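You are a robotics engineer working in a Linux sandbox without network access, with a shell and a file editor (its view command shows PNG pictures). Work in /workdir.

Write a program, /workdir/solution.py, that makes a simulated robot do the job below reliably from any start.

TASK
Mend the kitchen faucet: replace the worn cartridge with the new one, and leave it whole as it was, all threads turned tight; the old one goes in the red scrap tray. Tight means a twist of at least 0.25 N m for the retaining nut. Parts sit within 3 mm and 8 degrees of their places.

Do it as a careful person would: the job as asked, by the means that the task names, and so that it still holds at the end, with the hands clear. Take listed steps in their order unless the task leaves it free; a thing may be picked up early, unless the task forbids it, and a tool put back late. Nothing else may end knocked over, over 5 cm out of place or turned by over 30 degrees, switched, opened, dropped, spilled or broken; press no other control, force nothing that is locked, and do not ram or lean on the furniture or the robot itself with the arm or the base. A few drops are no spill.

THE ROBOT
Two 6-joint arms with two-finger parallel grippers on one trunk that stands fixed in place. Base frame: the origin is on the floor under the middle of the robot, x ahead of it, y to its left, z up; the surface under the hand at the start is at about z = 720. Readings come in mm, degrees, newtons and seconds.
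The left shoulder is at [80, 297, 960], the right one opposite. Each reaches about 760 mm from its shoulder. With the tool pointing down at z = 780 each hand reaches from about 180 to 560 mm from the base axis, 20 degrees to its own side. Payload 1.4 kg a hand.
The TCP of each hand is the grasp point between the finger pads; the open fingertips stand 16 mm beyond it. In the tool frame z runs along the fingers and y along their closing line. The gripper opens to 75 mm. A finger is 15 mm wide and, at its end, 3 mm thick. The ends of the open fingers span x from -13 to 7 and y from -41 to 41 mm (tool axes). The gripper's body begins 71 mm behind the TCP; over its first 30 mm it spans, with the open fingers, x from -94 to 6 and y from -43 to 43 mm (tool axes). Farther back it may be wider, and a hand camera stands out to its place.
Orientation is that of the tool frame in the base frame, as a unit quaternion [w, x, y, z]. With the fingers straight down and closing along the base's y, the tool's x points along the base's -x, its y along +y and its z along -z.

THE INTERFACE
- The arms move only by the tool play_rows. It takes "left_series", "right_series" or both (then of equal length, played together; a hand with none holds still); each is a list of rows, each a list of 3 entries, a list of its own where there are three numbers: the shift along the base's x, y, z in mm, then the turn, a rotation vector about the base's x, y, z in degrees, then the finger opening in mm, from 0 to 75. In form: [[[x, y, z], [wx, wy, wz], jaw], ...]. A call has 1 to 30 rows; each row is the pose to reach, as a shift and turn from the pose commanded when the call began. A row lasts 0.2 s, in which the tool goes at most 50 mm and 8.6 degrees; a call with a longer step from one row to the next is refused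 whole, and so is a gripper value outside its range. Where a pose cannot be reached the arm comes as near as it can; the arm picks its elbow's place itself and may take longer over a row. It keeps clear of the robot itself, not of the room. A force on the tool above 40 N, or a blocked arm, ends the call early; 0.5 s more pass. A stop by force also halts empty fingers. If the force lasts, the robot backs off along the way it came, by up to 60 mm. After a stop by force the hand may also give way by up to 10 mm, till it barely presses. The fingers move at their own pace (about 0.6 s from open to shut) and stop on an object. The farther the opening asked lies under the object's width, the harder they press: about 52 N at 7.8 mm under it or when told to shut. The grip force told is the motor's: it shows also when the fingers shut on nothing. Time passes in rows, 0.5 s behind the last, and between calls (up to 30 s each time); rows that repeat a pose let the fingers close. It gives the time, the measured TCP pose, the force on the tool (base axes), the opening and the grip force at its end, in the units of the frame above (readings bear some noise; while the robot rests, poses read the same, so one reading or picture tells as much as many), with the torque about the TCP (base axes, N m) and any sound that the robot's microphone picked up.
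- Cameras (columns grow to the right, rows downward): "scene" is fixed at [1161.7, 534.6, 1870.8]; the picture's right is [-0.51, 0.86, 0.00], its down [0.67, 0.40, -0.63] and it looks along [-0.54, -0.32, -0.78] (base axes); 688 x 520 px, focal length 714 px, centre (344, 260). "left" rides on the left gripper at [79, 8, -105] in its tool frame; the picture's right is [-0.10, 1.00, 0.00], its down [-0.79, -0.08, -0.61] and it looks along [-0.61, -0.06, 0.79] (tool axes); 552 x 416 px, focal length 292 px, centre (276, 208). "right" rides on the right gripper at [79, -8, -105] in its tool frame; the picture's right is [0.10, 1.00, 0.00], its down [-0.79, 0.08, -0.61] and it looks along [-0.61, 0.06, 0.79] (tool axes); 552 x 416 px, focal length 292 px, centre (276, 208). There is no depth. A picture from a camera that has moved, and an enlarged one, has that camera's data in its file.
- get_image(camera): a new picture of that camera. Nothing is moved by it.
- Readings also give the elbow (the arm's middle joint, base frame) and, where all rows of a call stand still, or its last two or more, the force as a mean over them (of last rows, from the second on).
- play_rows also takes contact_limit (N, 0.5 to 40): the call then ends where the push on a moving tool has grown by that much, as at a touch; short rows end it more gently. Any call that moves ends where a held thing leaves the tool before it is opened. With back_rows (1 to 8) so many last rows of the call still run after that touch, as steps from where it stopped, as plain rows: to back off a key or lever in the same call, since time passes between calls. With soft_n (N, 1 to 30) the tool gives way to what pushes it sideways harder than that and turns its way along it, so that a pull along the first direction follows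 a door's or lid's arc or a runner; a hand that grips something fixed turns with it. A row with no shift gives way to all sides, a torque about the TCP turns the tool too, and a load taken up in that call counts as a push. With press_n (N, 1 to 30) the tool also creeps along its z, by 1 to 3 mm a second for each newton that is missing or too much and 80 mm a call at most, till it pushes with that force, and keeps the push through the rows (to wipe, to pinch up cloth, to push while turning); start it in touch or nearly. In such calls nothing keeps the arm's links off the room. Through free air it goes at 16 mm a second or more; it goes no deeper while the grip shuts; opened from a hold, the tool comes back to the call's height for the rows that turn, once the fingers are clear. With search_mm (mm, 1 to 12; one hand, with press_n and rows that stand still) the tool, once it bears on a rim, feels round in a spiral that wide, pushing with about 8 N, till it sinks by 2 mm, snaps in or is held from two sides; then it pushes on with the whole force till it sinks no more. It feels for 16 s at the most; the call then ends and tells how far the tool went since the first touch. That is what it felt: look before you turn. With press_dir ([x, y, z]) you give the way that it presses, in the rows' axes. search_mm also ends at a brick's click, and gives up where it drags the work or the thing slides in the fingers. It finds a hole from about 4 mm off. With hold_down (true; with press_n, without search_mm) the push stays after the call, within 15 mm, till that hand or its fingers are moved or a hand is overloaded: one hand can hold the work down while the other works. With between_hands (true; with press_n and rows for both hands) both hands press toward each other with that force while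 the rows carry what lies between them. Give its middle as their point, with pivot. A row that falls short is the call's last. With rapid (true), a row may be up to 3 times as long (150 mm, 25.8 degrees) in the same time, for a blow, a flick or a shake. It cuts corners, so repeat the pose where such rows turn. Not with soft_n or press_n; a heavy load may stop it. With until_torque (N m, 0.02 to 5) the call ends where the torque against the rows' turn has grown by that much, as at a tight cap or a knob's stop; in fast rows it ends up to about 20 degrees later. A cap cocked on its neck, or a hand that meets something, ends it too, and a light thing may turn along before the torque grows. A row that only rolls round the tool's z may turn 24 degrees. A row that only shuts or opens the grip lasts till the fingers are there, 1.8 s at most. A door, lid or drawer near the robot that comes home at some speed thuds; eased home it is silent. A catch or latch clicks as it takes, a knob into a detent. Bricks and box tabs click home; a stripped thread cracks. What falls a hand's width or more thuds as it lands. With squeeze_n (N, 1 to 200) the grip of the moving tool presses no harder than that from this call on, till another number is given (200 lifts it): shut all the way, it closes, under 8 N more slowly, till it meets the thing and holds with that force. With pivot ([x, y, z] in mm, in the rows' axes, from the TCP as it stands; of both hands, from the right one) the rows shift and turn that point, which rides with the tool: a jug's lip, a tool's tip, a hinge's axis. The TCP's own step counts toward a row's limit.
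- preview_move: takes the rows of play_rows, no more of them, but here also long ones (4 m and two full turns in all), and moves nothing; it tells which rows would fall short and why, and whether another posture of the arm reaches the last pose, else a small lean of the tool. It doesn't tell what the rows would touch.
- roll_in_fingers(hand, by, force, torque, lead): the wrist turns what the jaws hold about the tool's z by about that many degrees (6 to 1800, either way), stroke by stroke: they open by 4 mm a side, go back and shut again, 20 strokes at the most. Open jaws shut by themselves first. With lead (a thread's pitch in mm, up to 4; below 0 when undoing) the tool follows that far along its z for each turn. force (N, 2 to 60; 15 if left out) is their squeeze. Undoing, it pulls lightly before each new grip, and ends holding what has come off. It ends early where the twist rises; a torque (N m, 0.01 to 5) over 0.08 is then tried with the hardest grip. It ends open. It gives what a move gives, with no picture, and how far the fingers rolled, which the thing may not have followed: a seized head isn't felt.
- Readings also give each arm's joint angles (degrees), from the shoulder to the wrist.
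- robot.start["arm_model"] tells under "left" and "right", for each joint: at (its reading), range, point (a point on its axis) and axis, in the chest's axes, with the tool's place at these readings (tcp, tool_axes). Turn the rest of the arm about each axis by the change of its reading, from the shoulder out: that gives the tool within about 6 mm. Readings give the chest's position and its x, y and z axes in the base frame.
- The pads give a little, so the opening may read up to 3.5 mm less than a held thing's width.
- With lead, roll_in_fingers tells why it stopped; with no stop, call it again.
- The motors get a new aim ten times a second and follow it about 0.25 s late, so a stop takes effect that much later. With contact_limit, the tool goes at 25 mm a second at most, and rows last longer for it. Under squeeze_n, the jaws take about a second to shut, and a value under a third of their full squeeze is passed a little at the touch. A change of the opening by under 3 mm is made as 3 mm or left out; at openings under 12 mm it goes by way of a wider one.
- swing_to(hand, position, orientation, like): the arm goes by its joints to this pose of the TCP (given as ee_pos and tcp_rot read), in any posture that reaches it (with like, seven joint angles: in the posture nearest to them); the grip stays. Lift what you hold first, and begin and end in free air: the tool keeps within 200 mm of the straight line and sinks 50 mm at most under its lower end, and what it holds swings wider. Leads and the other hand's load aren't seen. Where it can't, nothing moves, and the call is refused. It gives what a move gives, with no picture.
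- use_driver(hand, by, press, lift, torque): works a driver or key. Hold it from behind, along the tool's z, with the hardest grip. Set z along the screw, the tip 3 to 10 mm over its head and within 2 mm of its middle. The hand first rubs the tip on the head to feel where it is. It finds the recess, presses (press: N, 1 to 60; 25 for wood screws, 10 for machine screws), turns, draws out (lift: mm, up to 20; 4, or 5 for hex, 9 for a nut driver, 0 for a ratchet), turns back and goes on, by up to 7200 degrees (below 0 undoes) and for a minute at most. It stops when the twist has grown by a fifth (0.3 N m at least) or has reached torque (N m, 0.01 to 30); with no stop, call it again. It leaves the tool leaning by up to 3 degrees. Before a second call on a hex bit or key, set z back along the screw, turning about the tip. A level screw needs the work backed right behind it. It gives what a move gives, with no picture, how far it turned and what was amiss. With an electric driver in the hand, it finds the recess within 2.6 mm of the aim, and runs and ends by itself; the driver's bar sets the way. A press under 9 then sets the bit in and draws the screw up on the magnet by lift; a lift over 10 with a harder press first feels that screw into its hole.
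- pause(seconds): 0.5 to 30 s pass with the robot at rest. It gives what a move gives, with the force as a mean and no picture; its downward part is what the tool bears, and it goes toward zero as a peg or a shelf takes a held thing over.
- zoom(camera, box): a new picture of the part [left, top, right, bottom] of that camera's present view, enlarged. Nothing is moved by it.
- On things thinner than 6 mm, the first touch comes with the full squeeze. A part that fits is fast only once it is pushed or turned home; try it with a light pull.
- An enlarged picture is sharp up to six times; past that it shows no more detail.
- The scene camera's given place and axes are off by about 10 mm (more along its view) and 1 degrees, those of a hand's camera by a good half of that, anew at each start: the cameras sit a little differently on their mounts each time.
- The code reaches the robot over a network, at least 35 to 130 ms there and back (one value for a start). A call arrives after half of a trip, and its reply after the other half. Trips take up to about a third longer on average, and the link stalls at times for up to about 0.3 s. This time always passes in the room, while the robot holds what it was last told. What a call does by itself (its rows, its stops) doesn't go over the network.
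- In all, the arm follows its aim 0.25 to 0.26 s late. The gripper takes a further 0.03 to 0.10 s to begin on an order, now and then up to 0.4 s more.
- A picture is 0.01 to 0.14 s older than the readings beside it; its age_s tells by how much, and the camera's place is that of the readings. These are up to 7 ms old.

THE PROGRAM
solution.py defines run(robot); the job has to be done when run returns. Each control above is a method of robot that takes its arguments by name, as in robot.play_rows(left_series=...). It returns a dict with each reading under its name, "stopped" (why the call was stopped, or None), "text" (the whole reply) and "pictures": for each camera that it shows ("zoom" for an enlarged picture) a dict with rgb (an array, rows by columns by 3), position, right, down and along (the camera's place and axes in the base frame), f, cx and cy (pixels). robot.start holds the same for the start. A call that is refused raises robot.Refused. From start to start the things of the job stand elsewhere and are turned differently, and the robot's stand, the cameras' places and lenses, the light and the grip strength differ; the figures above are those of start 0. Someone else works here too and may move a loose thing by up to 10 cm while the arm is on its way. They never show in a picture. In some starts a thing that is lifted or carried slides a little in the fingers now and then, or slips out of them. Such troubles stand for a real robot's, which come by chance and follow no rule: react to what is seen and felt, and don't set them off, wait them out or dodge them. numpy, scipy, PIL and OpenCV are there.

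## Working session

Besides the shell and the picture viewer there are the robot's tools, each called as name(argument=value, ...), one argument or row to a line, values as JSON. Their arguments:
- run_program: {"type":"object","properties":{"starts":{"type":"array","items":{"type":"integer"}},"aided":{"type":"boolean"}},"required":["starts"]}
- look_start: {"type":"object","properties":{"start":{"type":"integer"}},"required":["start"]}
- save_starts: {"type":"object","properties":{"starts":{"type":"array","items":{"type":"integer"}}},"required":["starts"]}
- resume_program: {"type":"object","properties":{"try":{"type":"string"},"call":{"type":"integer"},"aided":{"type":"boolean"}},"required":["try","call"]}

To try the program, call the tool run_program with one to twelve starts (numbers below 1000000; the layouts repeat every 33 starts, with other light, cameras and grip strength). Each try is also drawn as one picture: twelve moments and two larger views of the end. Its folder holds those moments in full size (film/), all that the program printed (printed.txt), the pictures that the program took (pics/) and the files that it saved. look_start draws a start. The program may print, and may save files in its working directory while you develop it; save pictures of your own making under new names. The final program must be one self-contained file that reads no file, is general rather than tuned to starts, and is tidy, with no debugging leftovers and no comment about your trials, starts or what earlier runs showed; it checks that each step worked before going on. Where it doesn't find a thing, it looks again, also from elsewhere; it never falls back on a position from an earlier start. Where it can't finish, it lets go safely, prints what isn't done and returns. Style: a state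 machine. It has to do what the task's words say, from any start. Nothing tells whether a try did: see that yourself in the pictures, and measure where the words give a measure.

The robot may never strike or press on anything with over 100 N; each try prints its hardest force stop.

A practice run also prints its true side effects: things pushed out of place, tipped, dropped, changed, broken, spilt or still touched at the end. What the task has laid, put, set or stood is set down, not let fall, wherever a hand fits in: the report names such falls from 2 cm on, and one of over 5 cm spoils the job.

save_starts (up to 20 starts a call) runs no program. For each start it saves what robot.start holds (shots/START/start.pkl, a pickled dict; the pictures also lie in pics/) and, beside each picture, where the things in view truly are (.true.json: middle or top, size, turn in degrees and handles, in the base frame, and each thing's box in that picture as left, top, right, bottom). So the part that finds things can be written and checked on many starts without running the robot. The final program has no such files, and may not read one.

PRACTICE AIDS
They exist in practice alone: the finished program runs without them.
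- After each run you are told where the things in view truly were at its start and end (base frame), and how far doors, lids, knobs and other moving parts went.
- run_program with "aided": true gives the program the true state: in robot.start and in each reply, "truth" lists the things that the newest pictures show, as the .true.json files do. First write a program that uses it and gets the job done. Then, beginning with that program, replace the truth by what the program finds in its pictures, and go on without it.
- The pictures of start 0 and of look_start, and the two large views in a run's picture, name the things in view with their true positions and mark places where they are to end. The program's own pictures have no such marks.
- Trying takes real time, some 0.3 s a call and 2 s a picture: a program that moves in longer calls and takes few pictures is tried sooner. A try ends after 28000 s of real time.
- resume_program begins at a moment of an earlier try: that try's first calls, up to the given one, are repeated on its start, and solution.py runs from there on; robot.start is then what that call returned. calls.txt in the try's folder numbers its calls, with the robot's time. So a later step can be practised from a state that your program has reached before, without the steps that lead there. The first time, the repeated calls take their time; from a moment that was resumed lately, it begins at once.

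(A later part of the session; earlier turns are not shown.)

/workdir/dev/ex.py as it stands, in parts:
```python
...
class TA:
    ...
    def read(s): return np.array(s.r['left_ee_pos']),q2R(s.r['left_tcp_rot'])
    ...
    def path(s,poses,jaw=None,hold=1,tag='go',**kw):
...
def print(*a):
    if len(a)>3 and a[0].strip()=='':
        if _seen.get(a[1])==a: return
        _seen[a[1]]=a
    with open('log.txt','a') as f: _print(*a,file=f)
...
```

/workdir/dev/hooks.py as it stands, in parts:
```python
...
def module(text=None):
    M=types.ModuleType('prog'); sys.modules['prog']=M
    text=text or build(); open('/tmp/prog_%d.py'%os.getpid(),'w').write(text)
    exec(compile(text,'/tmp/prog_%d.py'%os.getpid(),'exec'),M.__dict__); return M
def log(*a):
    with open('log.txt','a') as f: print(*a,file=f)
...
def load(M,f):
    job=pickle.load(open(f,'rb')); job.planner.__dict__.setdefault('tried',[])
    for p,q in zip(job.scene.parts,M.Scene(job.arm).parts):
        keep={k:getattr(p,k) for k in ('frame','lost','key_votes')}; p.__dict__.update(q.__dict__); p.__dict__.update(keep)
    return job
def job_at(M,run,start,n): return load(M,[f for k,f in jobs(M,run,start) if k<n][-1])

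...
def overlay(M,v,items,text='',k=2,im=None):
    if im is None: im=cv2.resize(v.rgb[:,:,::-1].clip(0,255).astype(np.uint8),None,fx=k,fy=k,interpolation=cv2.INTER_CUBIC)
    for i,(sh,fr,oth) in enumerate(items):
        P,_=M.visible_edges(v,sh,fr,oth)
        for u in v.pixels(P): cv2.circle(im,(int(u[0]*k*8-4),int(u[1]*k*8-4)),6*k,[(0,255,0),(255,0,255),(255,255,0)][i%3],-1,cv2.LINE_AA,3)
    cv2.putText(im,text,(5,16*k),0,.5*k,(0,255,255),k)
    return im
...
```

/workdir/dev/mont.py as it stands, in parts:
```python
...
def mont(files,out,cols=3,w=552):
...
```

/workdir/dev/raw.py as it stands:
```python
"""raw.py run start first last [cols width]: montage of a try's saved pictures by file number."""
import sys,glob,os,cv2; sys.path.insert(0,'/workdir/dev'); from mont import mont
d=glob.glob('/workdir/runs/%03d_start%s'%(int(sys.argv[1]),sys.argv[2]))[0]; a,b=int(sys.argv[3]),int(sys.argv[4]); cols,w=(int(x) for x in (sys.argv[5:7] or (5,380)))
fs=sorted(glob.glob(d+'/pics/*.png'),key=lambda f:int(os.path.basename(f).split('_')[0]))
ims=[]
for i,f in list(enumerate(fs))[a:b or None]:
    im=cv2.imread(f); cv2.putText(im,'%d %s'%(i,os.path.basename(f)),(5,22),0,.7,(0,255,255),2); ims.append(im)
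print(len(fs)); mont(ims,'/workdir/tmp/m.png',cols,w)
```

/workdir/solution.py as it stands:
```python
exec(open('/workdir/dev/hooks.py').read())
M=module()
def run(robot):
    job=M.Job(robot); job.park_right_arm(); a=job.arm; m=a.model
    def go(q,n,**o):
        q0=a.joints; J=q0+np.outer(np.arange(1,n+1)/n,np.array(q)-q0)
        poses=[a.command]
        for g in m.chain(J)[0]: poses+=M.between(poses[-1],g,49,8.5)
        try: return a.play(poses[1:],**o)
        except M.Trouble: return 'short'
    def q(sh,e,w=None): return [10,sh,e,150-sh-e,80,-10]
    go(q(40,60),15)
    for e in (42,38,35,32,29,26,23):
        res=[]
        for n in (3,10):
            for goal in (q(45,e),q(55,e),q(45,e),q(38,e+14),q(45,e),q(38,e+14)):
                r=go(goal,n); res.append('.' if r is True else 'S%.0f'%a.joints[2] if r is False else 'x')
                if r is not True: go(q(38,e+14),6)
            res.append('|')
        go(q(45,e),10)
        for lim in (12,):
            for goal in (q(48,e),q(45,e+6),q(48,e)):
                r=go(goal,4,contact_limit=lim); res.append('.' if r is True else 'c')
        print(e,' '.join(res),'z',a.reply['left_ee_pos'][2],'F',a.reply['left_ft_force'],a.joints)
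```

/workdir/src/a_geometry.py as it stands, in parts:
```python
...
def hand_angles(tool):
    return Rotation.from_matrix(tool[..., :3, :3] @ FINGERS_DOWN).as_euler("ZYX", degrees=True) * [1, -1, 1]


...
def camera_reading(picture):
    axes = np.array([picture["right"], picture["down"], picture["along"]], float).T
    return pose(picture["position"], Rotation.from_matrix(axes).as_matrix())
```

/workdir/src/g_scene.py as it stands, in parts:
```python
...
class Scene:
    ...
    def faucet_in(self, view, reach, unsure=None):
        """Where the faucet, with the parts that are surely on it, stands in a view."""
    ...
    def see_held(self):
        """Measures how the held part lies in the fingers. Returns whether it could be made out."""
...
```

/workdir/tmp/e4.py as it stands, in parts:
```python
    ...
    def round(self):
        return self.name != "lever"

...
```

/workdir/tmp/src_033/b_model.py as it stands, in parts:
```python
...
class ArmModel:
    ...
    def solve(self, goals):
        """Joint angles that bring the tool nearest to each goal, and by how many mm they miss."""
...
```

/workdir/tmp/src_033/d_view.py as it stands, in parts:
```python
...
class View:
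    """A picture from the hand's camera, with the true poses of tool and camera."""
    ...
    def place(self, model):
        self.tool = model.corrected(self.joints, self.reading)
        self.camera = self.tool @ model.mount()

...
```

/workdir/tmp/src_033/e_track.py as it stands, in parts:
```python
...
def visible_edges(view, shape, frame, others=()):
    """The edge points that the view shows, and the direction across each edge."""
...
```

View /workdir/tmp/m.png

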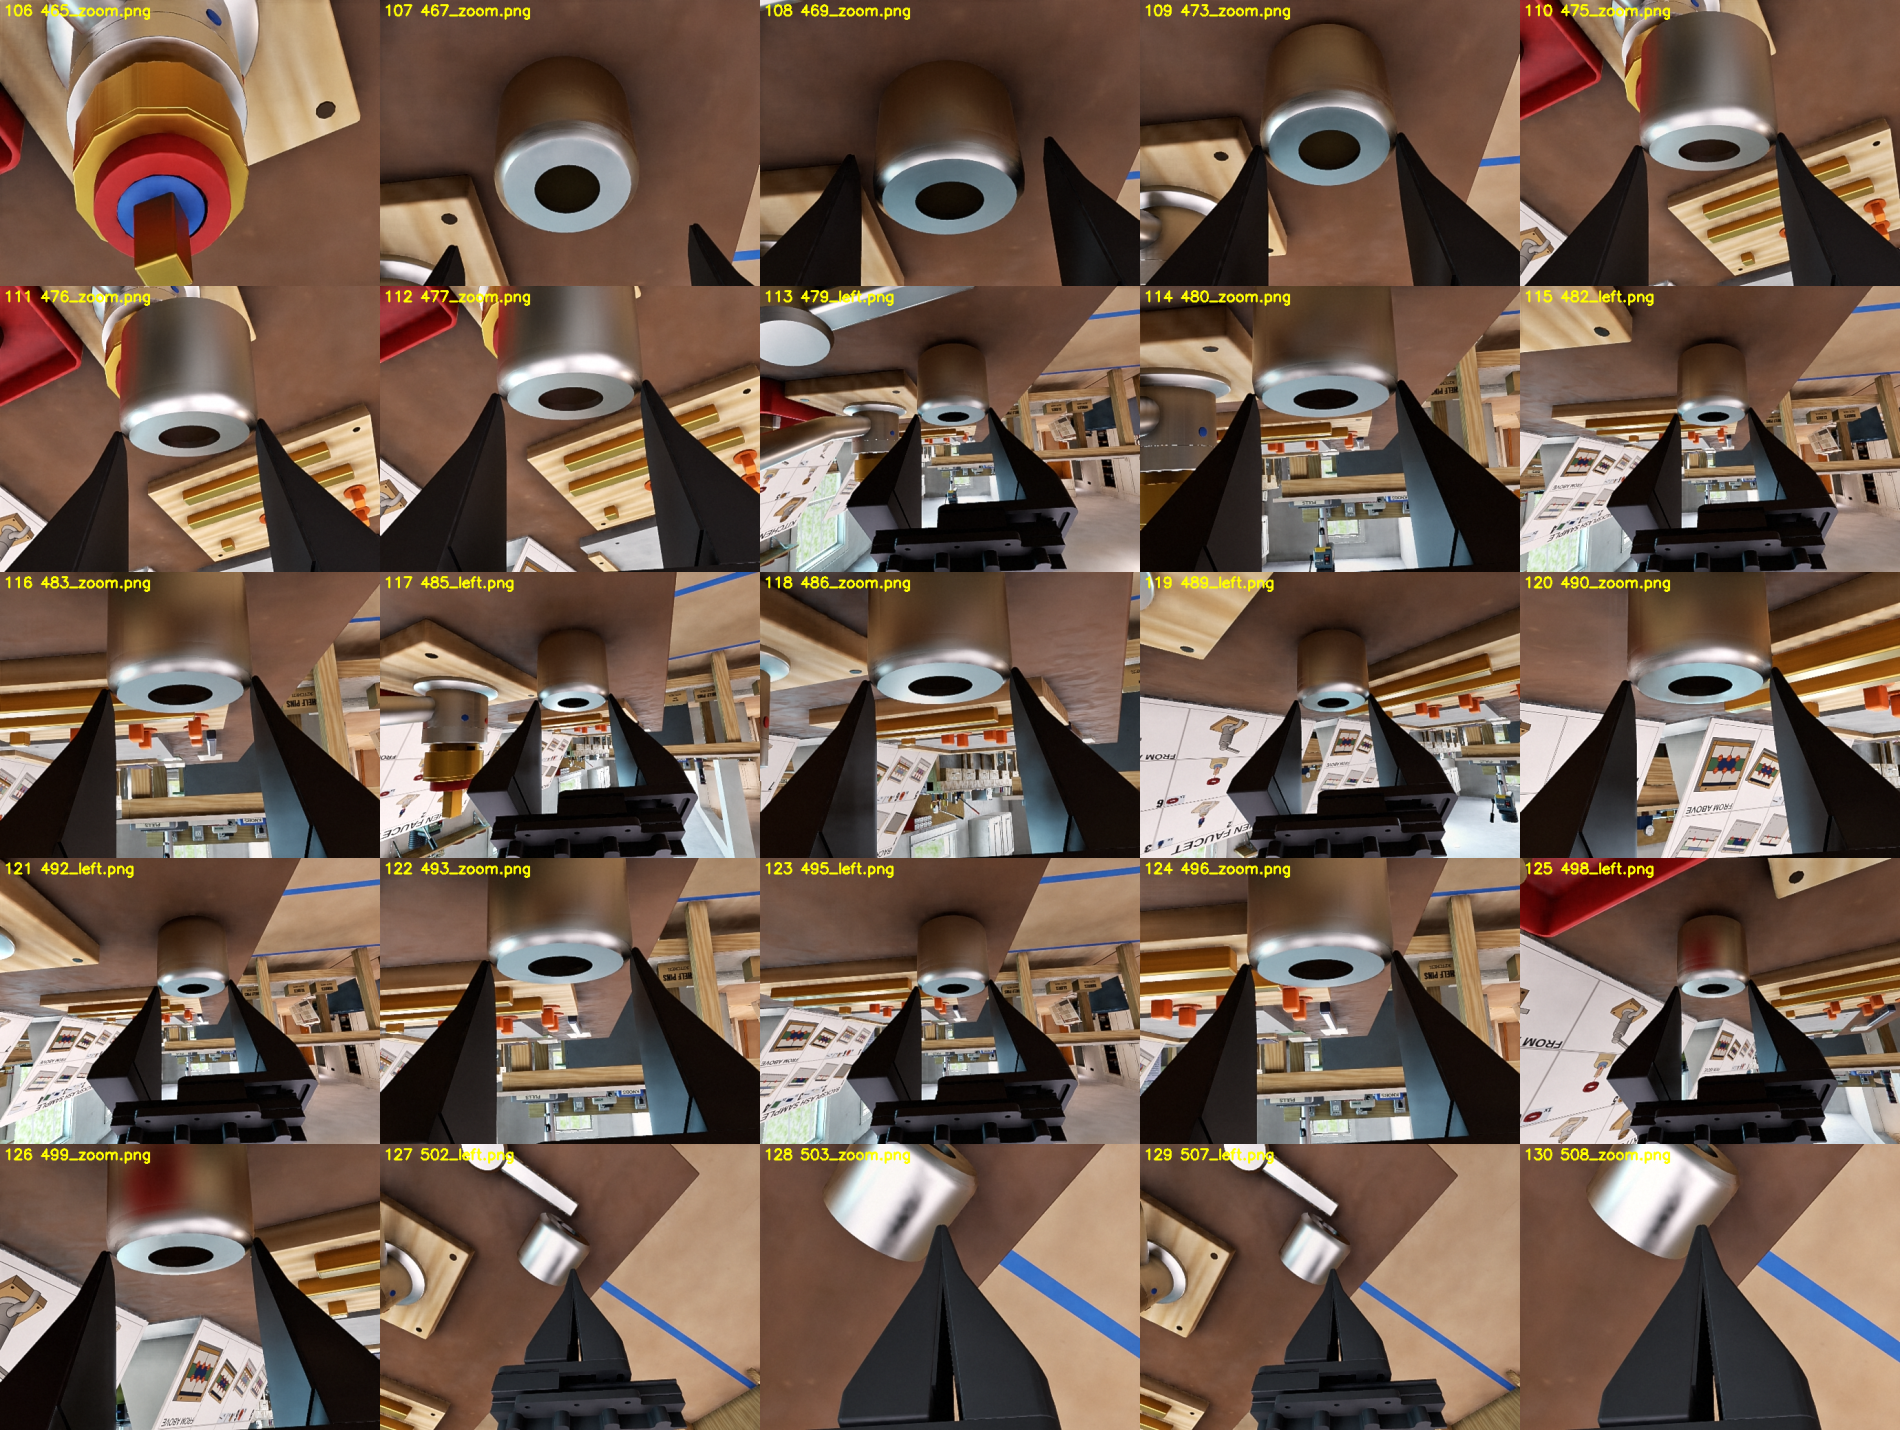

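```bash
cd /workdir; cat src/e_track.py; python dev/lg.py 37 23 395 415 'group' | cut -c1-170
```

```text
# ---------------------------------------------------------------- fitting shapes to pictures

class Shape:
    """A thing's solids and sharp edges.

    tubes: (inner radius, outer radius, bottom, top) round the z axis.
    circles: (radius, x, y, z) of level edges.
    blocks: (lower corners, upper corners) of convex prisms, counter-clockwise.
    balls: (x, y, z, radius) of rounded solids, which show no edges but hide what lies behind them.
    """

    def __init__(self, tubes=(), circles=(), blocks=(), balls=()):
        self.tubes, self.balls, self.faces = tubes, balls, []
        points, tangents = [], []
        for radius, *middle in circles:
            angles = np.linspace(0, 360, 16 + 3 * round(radius), endpoint=False)
            points.append(middle + radius * along(angles))
            tangents.append(along(angles + 90))
        for low, high in blocks:
            next_low, next_high = np.roll(low, -1, 0), np.roll(high, -1, 0)
            for start, end in zip(np.r_[low, high, low], np.r_[next_low, next_high, high]):
                count = round(np.sqrt(norm(end - start)) * 1.8)
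                points.append(np.linspace(start, end, count + 2)[1:-1])
                tangents.append(np.tile(unit(end - start), (count, 1)))
            lid = np.cross(high[1] - high[0], high[2] - high[1])
            normals = unit(np.r_[np.cross(next_low - low, high - low), [lid, -lid]])
            self.faces.append((normals, (normals * np.r_[low, high[:1], low[:1]]).sum(1)))
        self.points, self.tangents = np.concatenate(points), np.concatenate(tangents)

    def edges(self, eye):
        """Points and tangents of the sharp edges and of the round walls' outlines."""
        points, tangents = [self.points], [self.tangents]
        for _, radius, bottom, top in self.tubes:
            spread = np.degrees(np.arccos(min(1.0, radius / norm(eye[:2]))))
            heights = np.linspace(bottom, top, 2 + round((top - bottom) / 2.5))[1:-1, None] * UP
            for side in (-1, 1):
                points.append(radius * along(heading(eye) + side * spread) + heights)
                tangents.append(np.tile(UP, (len(heights), 1)))
        return np.concatenate(points), np.concatenate(tangents)

    def contains(self, points, skin=0.2):
        radii, heights = np.hypot(points[..., 0], points[..., 1]), points[..., 2]
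        inside = np.zeros(heights.shape, bool)
        for inner, outer, bottom, top in self.tubes:
            inside |= (radii >= inner) & (radii < outer - skin) & (heights > bottom) & (heights < top - skin)
        for normals, offsets in self.faces:
            inside |= (points @ normals.T < offsets - skin).all(-1)
        for *middle, radius in self.balls:
            inside |= ((points - middle) ** 2).sum(-1) < radius ** 2
        return inside


class Group:
    """Several shapes, each with its pose, that act as one."""

    def __init__(self, members):
        self.members = members

    def edges(self, eye):
        found = [(shape.edges(apply(inv(frame), eye)), frame) for shape, frame in self.members]
        return (np.concatenate([apply(frame, points) for (points, _), frame in found]),
                np.concatenate([tangents @ frame[:3, :3].T for (_, tangents), frame in found]))

    def contains(self, points):
        return np.any([shape.contains(apply(inv(frame), points)) for shape, frame in self.members], 0)


def prism(sides, half_width, bottom, top):
    corners = half_width / np.cos(np.pi / sides) * along((np.arange(sides) + 0.5) * 360 / sides)
    return corners + bottom * UP, corners + top * UP


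def bar(start, end, half_width, bottom, top, rise=0.0):
    corners = np.array([[start, -half_width, 0], [end, -half_width, rise],
                        [end, half_width, rise], [start, half_width, 0]])
    return corners + bottom * UP, corners + top * UP


def visible_edges(view, shape, frame, others=()):
    """The edge points that the view shows, and the direction across each edge."""
    points, tangents = shape.edges(apply(inv(frame), view.eye))
    points, tangents = apply(frame, points), tangents @ frame[:3, :3].T
    rays = unit(view.eye - points)
    probes = points[:, None] + rays[:, None] * np.geomspace(0.8, 260, 60)[:, None]
    across = np.cross(rays, tangents)
    seen = view.shows(points) & (norm(across, axis=1) > 0.3)
    for solid, place in ((shape, frame), *others):
        seen &= ~solid.contains(apply(inv(place), probes)).any(1)
    return points[seen], unit(across[seen])


def edge_agreement(view, points, across, blur, shifts):
    """For each shift in pixels, how well the picture's edges lie along the given ones, from 0 to 1."""
    a, b, c = view.edge_field(blur)
    pixels = view.pixels(points)
    x, y = unit(view.pixels(points + 0.1 * across) - pixels).T
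    column, row = np.moveaxis((pixels + shifts[:, None]).astype(int), -1, 0)
    at = np.clip(row, 0, a.shape[0] - 1), np.clip(column, 0, a.shape[1] - 1)
    return np.maximum(a[at] + b[at] * (x * x - y * y) + c[at] * 2 * x * y, 0).mean(1)


def search(view, shape, frames, reach, rise, others=()):
    """The best of some poses, each shifted by up to reach mm across the view.

    rise, from 0 to 1, tells how freely the height may change.
    """
    best = -1.0, frames[0]
    for frame in frames:
        points, across = visible_edges(view, shape, frame, others)
        if len(points) < 20:
            continue
        points, across = points[::1 + len(points) // 160], across[::1 + len(points) // 160]
        middle = points.mean(0)
        ray = unit(middle - view.eye)
        side = unit(np.cross(ray, UP + [1e-3, 0, 0]))
        onward = np.cross(side, ray) * [1, 1, rise + 0.005]
        step = max(reach / 20, 0.8 * norm(middle - view.eye) / view.focal)
        shifts = level_grid([0, 0, 0], reach, step).reshape(-1, 3)[:, :2]
        shifts = shifts @ np.array([side, onward / (onward @ np.cross(side, ray))])
        blur = round(max(1.0, 0.7 * step * view.focal / norm(middle - view.eye)))
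        scores = edge_agreement(view, points, across, blur, view.pixels(middle + shifts) - view.pixels(middle))
        if scores.max() > best[0]:
            best = scores.max(), shifted(frame, shifts[scores.argmax()])
    return best[1]


def edge_offsets(view, points, across, window):
    """How far across each edge point the picture's edge lies, and how clear it is, from 0 to 1."""
    pixel = norm(points - view.eye, axis=1).mean() / view.focal
    window = max(window, 2 * pixel)
    offsets = np.arange(-window - 2 * pixel, window + 2 * pixel, pixel / 3)
    colours = view.colours(points[:, None] + offsets[:, None] * across[:, None], view.smooth)
    slope = 3 * norm(ndimage.gaussian_filter1d(colours, 2, axis=1, order=1), axis=2)
    peaks = (slope == ndimage.maximum_filter1d(slope, 5, axis=1)) & (abs(offsets) < window)
    choice = (peaks * np.sqrt(slope) * np.exp(-1.2 * (offsets / window) ** 2)).argmax(1)
    strength = (peaks * slope)[np.arange(len(points)), choice]
    return offsets[choice], strength ** 2 / (strength ** 2 + 16), window


def track(view, shape, frame, spread, others=(), axes=np.eye(3), window=1.8):
    """Fits a shape's pose to the picture's edges. Returns the pose and a score from 0 to 1.

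    spread tells how far the pose may be off: three shifts and three turns, in the given axes.
    """
    start, change = frame, np.zeros(6)
    for share in (1, 0.8, 0.6, 0.45, 0.35, 0.3):
        points, across = visible_edges(view, shape, frame, others)
        if len(points) < 20:
            return start, 0.0
        if share == 1:
            pivot = points.mean(0)
        offsets, clear, width = edge_offsets(view, points, across, max(0.5, window * share))
        slopes = np.c_[across @ axes, np.radians(np.cross(points - pivot - axes @ change[:3], across)) @ axes]
        wanted = offsets + slopes @ change
        for _ in range(4):
            weight = clear / (1 + ((wanted - slopes @ change) / (0.3 * width)) ** 2) ** 2 / (0.7 * width) ** 2
            normal = slopes.T @ (weight[:, None] * slopes) + np.diag(np.power(spread, -2.0))
            change = np.linalg.solve(normal, slopes.T @ (weight * wanted))
        frame = pose(pivot + axes @ change[:3], turn(axes @ change[3:])) @ shifted(start, -pivot)
    points, across = visible_edges(view, shape, frame, others)
    if len(points) < 20:
        return start, 0.0
    blur = round(max(1.0, 0.2 * view.focal / norm(pivot - view.eye)))
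    return frame, edge_agreement(view, points, across, blur, np.zeros((1, 2)))[0]


fit@395 take/see [-93.47 141.12 -2.08] [110.1 -0.4 0.6] score 0.81 n 222
fit@395 take/see [-93.38 141.12 -2.25] [110.1 -0.4 0.7] score 0.82 n 222
fit@395 take/see [-93.66 141.09 -1.81] [110.1 -0.4 0.6] score 0.80 n 222
#396 760s take p [-96.1 141.2 35.4] [-0.1 15.4 0.3] e [-0.1 0.2 0.7] F [-1.1 0.2 0.9] Mz -0.01 gap 74.9
fit@397 take/see [-94.28 141.86 -1.68] [110.1 -0.3 0.5] score 0.83 n 221
fit@397 take/see [-94.18 141.85 -1.76] [110.1 -0.3 0.5] score 0.82 n 221
fit@397 take/see [-94.37 141.85 -1.62] [110.1 -0.3 0.5] score 0.83 n 221
#398 761s take/settle p [-95.7 141.2 32.7] [-0.1 15.5 0.3] e [0.3 -0.5 0.5] F [-0.5 -0.2 0.6] Mz 0.01 gap 74.9
#399 763s grip/rest p [-95.6 141.4 32.4] [-0.1 15.6 0.2] e [0.4 -0.4 0.2] F [1.8 -0.2 0.7] Mz 0.01 gap 55.1
== 399 LIFT dome [cpu 90]
#400 765s lift p [-95.9 141.5 62.9] [-0.1 15.6 0.2] e [0.2 -0.3 -1.8] F [1.9 -0.7 -1.4] Mz 0.03 gap 55.1
fit@401 lift/see_held [-94.13 141.46 28.99] [110.2 0.1 0.4] score 0.88 n 211
== 401 MOUNT dome [cpu 90]
#402 768s mount p [-0.5 0.5 187.8] [-19.9 16.4 0.4] e [1.4 -0.3 0.9] F [-1.5 -0.2 -1.3] Mz 0.03 gap 55.1
fit@403 mount/see_held [1.17 -0.51 154.57] [90.5 0.2 -0.6] score 0.84 n 211
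#404 770s mount/settle p [-2.2 1 182.3] [-20.1 15.8 0.5] e [-0.3 0.3 -1.5] F [2.5 -0.9 0.2] Mz 0.0 gap 55.1
#405 771s mount/settle p [-2 1.2 182.3] [-20.1 15.8 0.6] e [-0 0.5 -1.5] F [0.3 -0.7 -0.7] Mz 0.04 gap 55.1
#406 772s mount/settle p [-1.8 0.7 182.8] [-20.2 15.9 0.5] e [0.1 0 -1] F [-1.4 0.3 -1.8] Mz -0.01 gap 55.1
#407 774s mount p [-9.3 3.4 144.1] [-20.7 21.3 0.5] e [-1.7 0.7 -0.3] F [2.0 -1.1 -0.2] Mz -0.01 gap 54.7
fit@408 mount/see_held [-3.94 1.05 109.47] [89.7 1.7 -5] score 0.89 n 201
#409 776s mount/settle p [-9.2 3.6 143.1] [-20.5 21.7 0.8] e [-1.7 0.8 -1.3] F [0.9 -0.1 -1.2] Mz 0.02 gap 54.7
#410 777s mount/settle p [-7.3 2.5 144.2] [-20.6 22.3 0.7] e [0.2 -0.3 -0.3] F [1.3 0.1 -0.4] Mz 0.02 gap 54.7
#411 784s mount/press p [-2.9 -0.8 107.7] [-20.5 16.7 -0] e [-0.7 -1.6 -37.1] F [1.0 -0.7 5.3] Mz -0.04 gap 54.7
fit@412 mount/see_held [0.08 0.1 74.97] [89.7 0.8 -0.8] score 0.88 n 180
== 412 PUSH_HOME dome [cpu 93]
== 412 SNAP_ON dome [cpu 93]
#413 788s snap_on/press p [-1.9 0.7 107.9] [-20.5 16.3 0.2] e [-0.2 0 2] F [0.9 0.4 10.0] Mz -0.01 gap 54.7
#414 791s snap_on/press p [-2 0.3 107.1] [-20.7 16.3 0.2] e [-0.3 -0.4 3.8] F [-3.7 0.8 12.0] Mz -0.01 gap 54.7
#415 794s snap_on/press p [-2.5 0.3 106] [-20.7 16.3 0.2] e [-0.8 -0.4 5.5] F [-2.6 0.9 17.8] Mz -0.05 gap 54.7
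```

```bash
cd /workdir; python dev/raw.py 36 28 -30 0 6 320; tail -62 runs/036_start28/calls.txt | tr '\n' ';'
```

```text
76
191 370.7 s play_rows;192 370.8 s get_image;193 370.8 s zoom;194 374.6 s play_rows;195 374.7 s zoom;196 379.2 s play_rows;197 379.2 s zoom;198 381.7 s play_rows;199 382.7 s play_rows;200 384.3 s play_rows;201 387.1 s play_rows;202 387.2 s zoom;203 391.4 s play_rows;204 391.5 s zoom;205 393.2 s play_rows;206 393.3 s zoom;207 395.8 s play_rows;208 398.8 s play_rows;209 399.5 s play_rows;210 401.1 s play_rows;211 402.7 s play_rows;212 402.8 s zoom;213 407.9 s play_rows;214 408.0 s zoom;215 411.7 s play_rows;216 411.8 s zoom;217 413.4 s play_rows;218 414.4 s play_rows;219 415.9 s play_rows;220 417.5 s play_rows;221 418.5 s play_rows;222 419.5 s play_rows;223 420.5 s play_rows;224 422.1 s play_rows;225 423.6 s play_rows;226 423.8 s zoom;227 426.2 s play_rows;228 428.0 s play_rows;229 430.2 s play_rows;230 430.3 s get_image;231 432.6 s play_rows;232 432.6 s get_image;233 432.8 s zoom;234 437.9 s zoom;235 442.7 s play_rows;236 442.7 s zoom;237 447.3 s play_rows;238 447.3 s zoom;239 451.9 s play_rows;240 452.0 s zoom;241 456.6 s play_rows;242 456.6 s zoom;243 461.3 s play_rows;244 461.4 s zoom;245 466.1 s play_rows;246 466.1 s zoom;247 470.9 s play_rows;248 471.0 s zoom;249 475.7 s play_rows;250 475.8 s zoom;251 480.7 s play_rows;252 481.9 s play_rows;
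```

View /workdir/tmp/m.png

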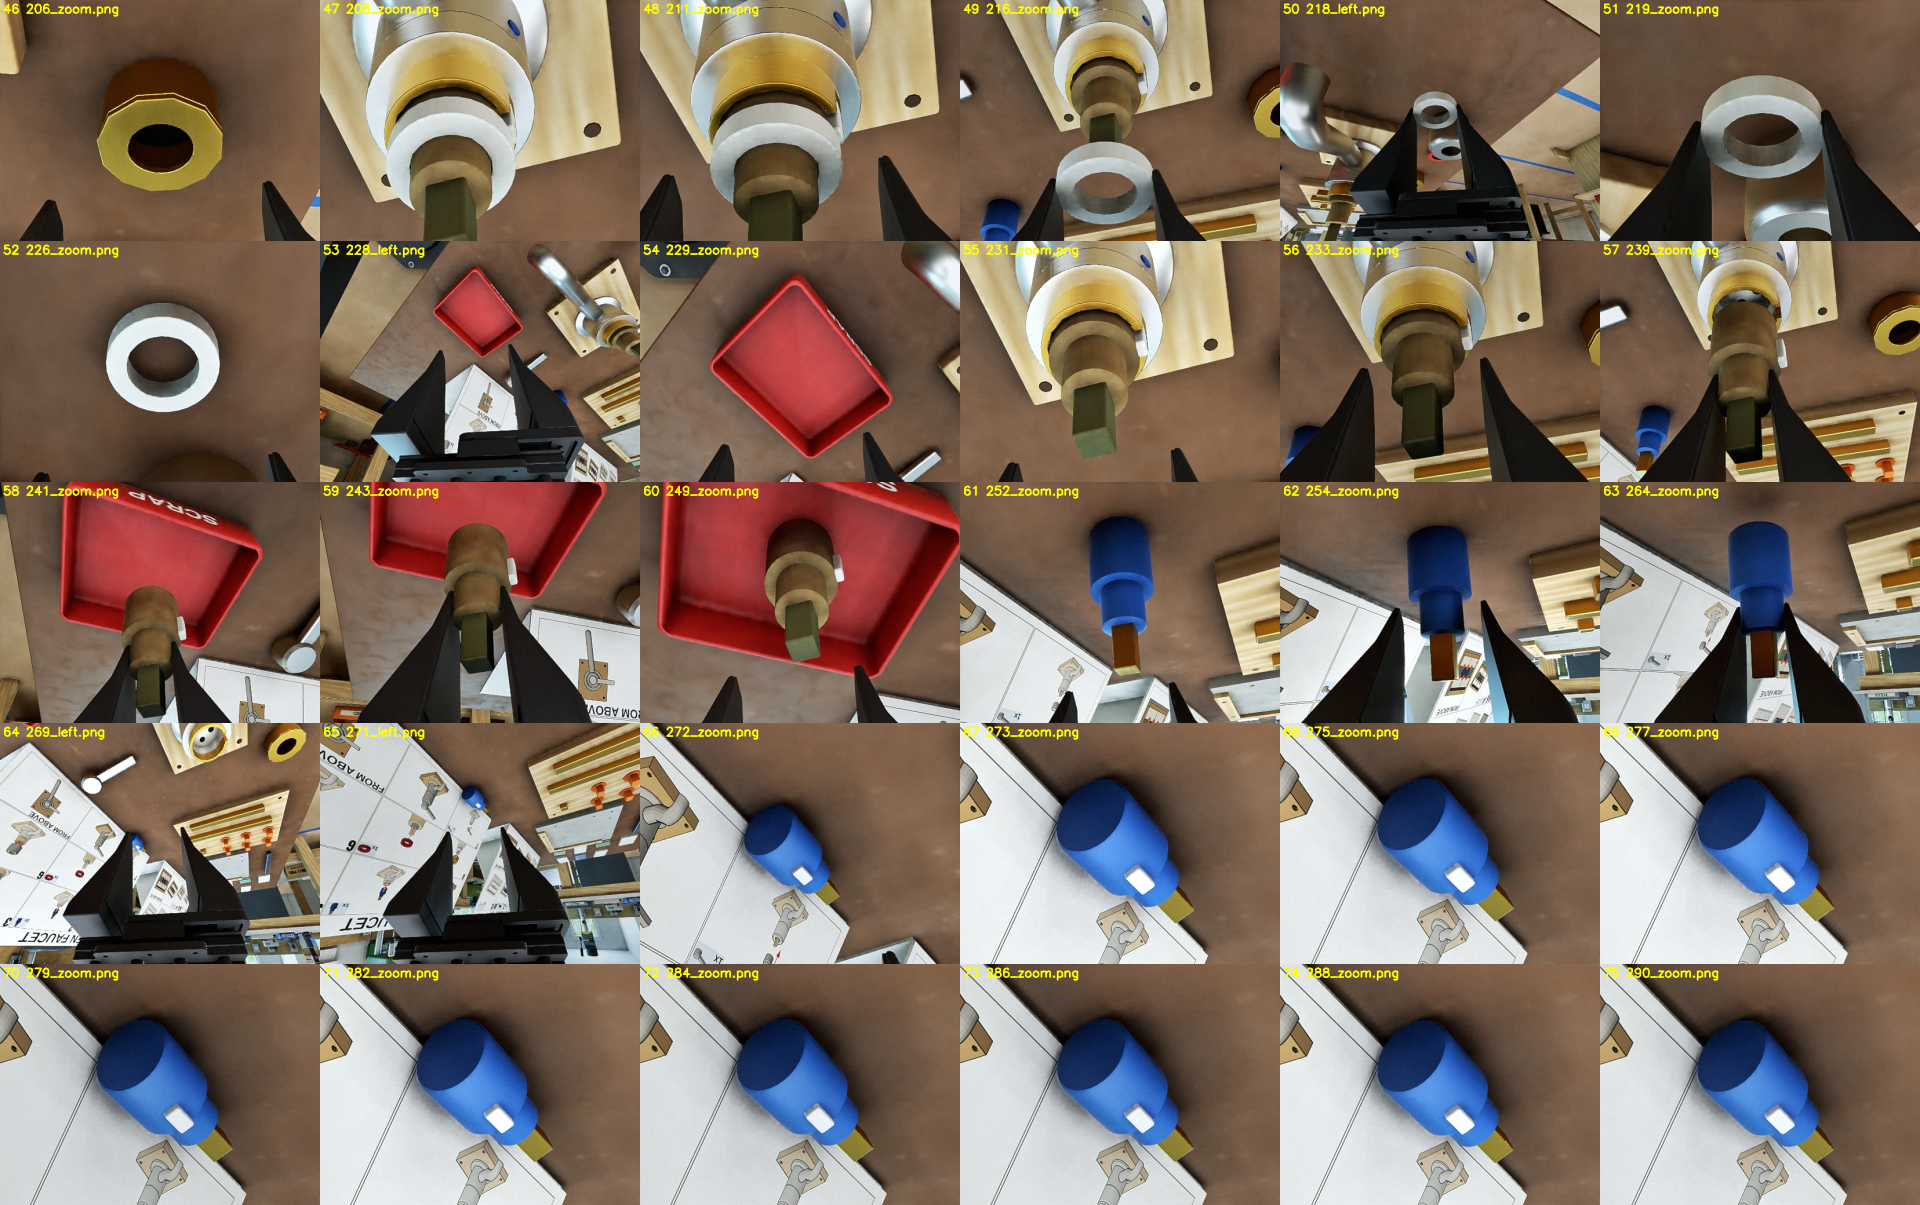

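```bash
cd /workdir; cat >> dev/hooks.py <<'X'

def file_view(M,model,f,gap):
    """A view from a saved picture of a try without log."""
    d=json.load(open(f[:-4]+'.json')); d['rgb']=cv2.imread(f)[:,:,::-1]
    reading=M.camera_reading(d)@np.linalg.inv(model.read_mount)
    keep=model.fitted,model.local; model.fitted,model.local=np.zeros(21),np.eye(4)
    joints=model.solve([reading])[0][0]; model.fitted,model.local=keep
    v=M.View(d,model,joints,gap); v.n=int(os.path.basename(f).split('_')[0]); return v
X
cat > tmp/p5.py <<'X'
exec(open('/workdir/dev/hooks.py').read())
M=module()
j=job_at(M,37,23,402); S=j.scene; m=S.model; print(j.state,S.held.name)
tr=M.track
def t(view,shape,frame,spread,others=(),*a,**k):
    fr,sc=tr(view,shape,frame,spread,others,*a,**k)
    if not isinstance(shape,M.Group):
        rel=np.linalg.inv(view.tool)@fr
        print('   fit',(rel[:3,3]).round(1),'axis',rel[:3,2].round(2),'swing %.0f'%np.degrees(np.arctan2(-rel[0,2],-rel[2,2])),'score %.2f'%sc,len(M.visible_edges(view,shape,fr,others)[0]))
    return fr,sc
M.track=t
ims=[]
for n in (473,475,476,477,480,483,486,490):
    v=file_view(M,m,'/workdir/runs/036_start23/pics/%d_zoom.png'%n,55.1)
    def look_at(part):
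        if n in(475,476,477):
            f,sc=S.faucet_in(v,4,part); print('  faucet',sc,f[:3,3])
            if sc>.35: m.local=np.linalg.inv(f); v.place(m)
        return v
    S.look_at=look_at
    try: r=S.see_held()
    except M.Trouble as e: r=e
    print(n,r,M.hand_angles(v.tool))
    ims.append(overlay(M,v,[(S.held.shape,S.held.frame,())],str(n)))
mont(ims,'/workdir/tmp/m.png',4,480)
X
python tmp/p5.py
```

```text
State.MOUNT dome
   fit [ 5.  -0.  31.5] axis [-0.27  0.01 -0.96] swing 15 score 0.12 209
   fit [ 1.4  0.1 25.2] axis [-0.35  0.02 -0.94] swing 21 score 0.22 206
   fit [ 1.4  0.1 25.2] axis [-0.35  0.02 -0.93] swing 21 score 0.23 206
   fit [17.9  4.6  3.8] axis [-0.99  0.01  0.14] swing 98 score 0.35 118
   fit [18.   4.6  3.8] axis [-0.99  0.01  0.14] swing 98 score 0.35 118
473 False [-0.39 15.75  0.12]
  faucet 0.3806874024637264 [ 0.98 -5.61  0.27]
   fit [ 5.9  0.2 32. ] axis [-0.28  0.01 -0.96] swing 16 score 0.24 210
   fit [21.8 -0.7 30.8] axis [-0.71  0.   -0.71] swing 45 score 0.32 186
   fit [21.9 -0.7 31. ] axis [-0.71  0.   -0.71] swing 45 score 0.32 179
   fit [ 8.1 -0.2 20.3] axis [-0.74  0.01 -0.68] swing 47 score 0.51 73
   fit [ 7.9 -0.3 20.6] axis [-0.73  0.02 -0.68] swing 47 score 0.50 73
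475 False [-20.45  12.6    3.28]
  faucet 0.3719557678001102 [ 1.   -5.56  0.38]
   fit [ 6.   0.5 32. ] axis [-0.29  0.01 -0.96] swing 17 score 0.26 209
   fit [21.8 -0.6 31.1] axis [-0.7  -0.   -0.71] swing 45 score 0.32 179
   fit [22.  -0.6 30.9] axis [-0.71 -0.   -0.7 ] swing 45 score 0.33 179
   fit [ 9.3 -2.6 18.6] axis [-0.76  0.01 -0.65] swing 49 score 0.50 87
   fit [ 9.3 -2.7 18.7] axis [-0.76  0.01 -0.65] swing 49 score 0.51 87
476 the dome has swung round in the fingers [-20.46  12.53   3.29]
  faucet 0.2131835209130088 [ 0.04 -4.86  1.39]
   fit [ 8.9 -2.6 18.9] axis [-0.75  0.02 -0.66] swing 49 score 0.49 88
   fit [ 7.2 -2.6 18.8] axis [-0.71  0.01 -0.7 ] swing 45 score 0.48 88
   fit [ 7.2 -2.6 18.9] axis [-0.71  0.01 -0.7 ] swing 45 score 0.50 88
   fit [ 7.5 -1.6  7.1] axis [-0.99  0.01  0.11] swing 97 score 0.44 107
   fit [ 7.1 -1.1  7.4] axis [-0.99  0.02  0.1 ] swing 96 score 0.45 109
477 True [-20.71  12.86   3.21]
   fit [ 8.1 -2.7 18.7] axis [-0.74  0.01 -0.67] swing 48 score 0.42 88
   fit [ 9.5  1.2 19.4] axis [-0.65 -0.   -0.76] swing 40 score 0.60 179
   fit [10.1  1.7 18.2] axis [-0.68 -0.01 -0.74] swing 42 score 0.64 176
480 True [-0.39 44.46 -1.16]
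   fit [ 8.1  4.1 17.4] axis [-0.67 -0.02 -0.75] swing 42 score 0.68 175
483 True [ 0.94 41.53 -1.53]
   fit [ 6.   3.8 16.7] axis [-0.66 -0.02 -0.75] swing 41 score 0.29 174
   fit [ 9.9  3.3 18.3] axis [-0.79 -0.02 -0.61] swing 52 score 0.34 86
   fit [ 9.7  3.2 18.3] axis [-0.79 -0.02 -0.61] swing 52 score 0.34 87
   fit [2.3 3.2 5.1] axis [-0.99 -0.02  0.17] swing 100 score 0.32 106
   fit [2.4 3.1 5. ] axis [-0.99 -0.02  0.17] swing 100 score 0.31 107
486 False [-18.39  42.43  -2.12]
   fit [ 6.2  3.6 16.8] axis [-0.66 -0.01 -0.75] swing 41 score 0.47 174
   fit [ 9.5  3.4 18.9] axis [-0.79 -0.03 -0.62] swing 52 score 0.49 86
   fit [ 9.3  3.3 19.1] axis [-0.79 -0.03 -0.62] swing 52 score 0.48 87
   fit [ 6.9  2.2 10.6] axis [-1.   -0.01 -0.09] swing 85 score 0.36 124
   fit [ 7.   2.9 10.9] axis [-0.99 -0.01 -0.1 ] swing 84 score 0.41 122
490 True [-38.82  42.41  -1.94]
```

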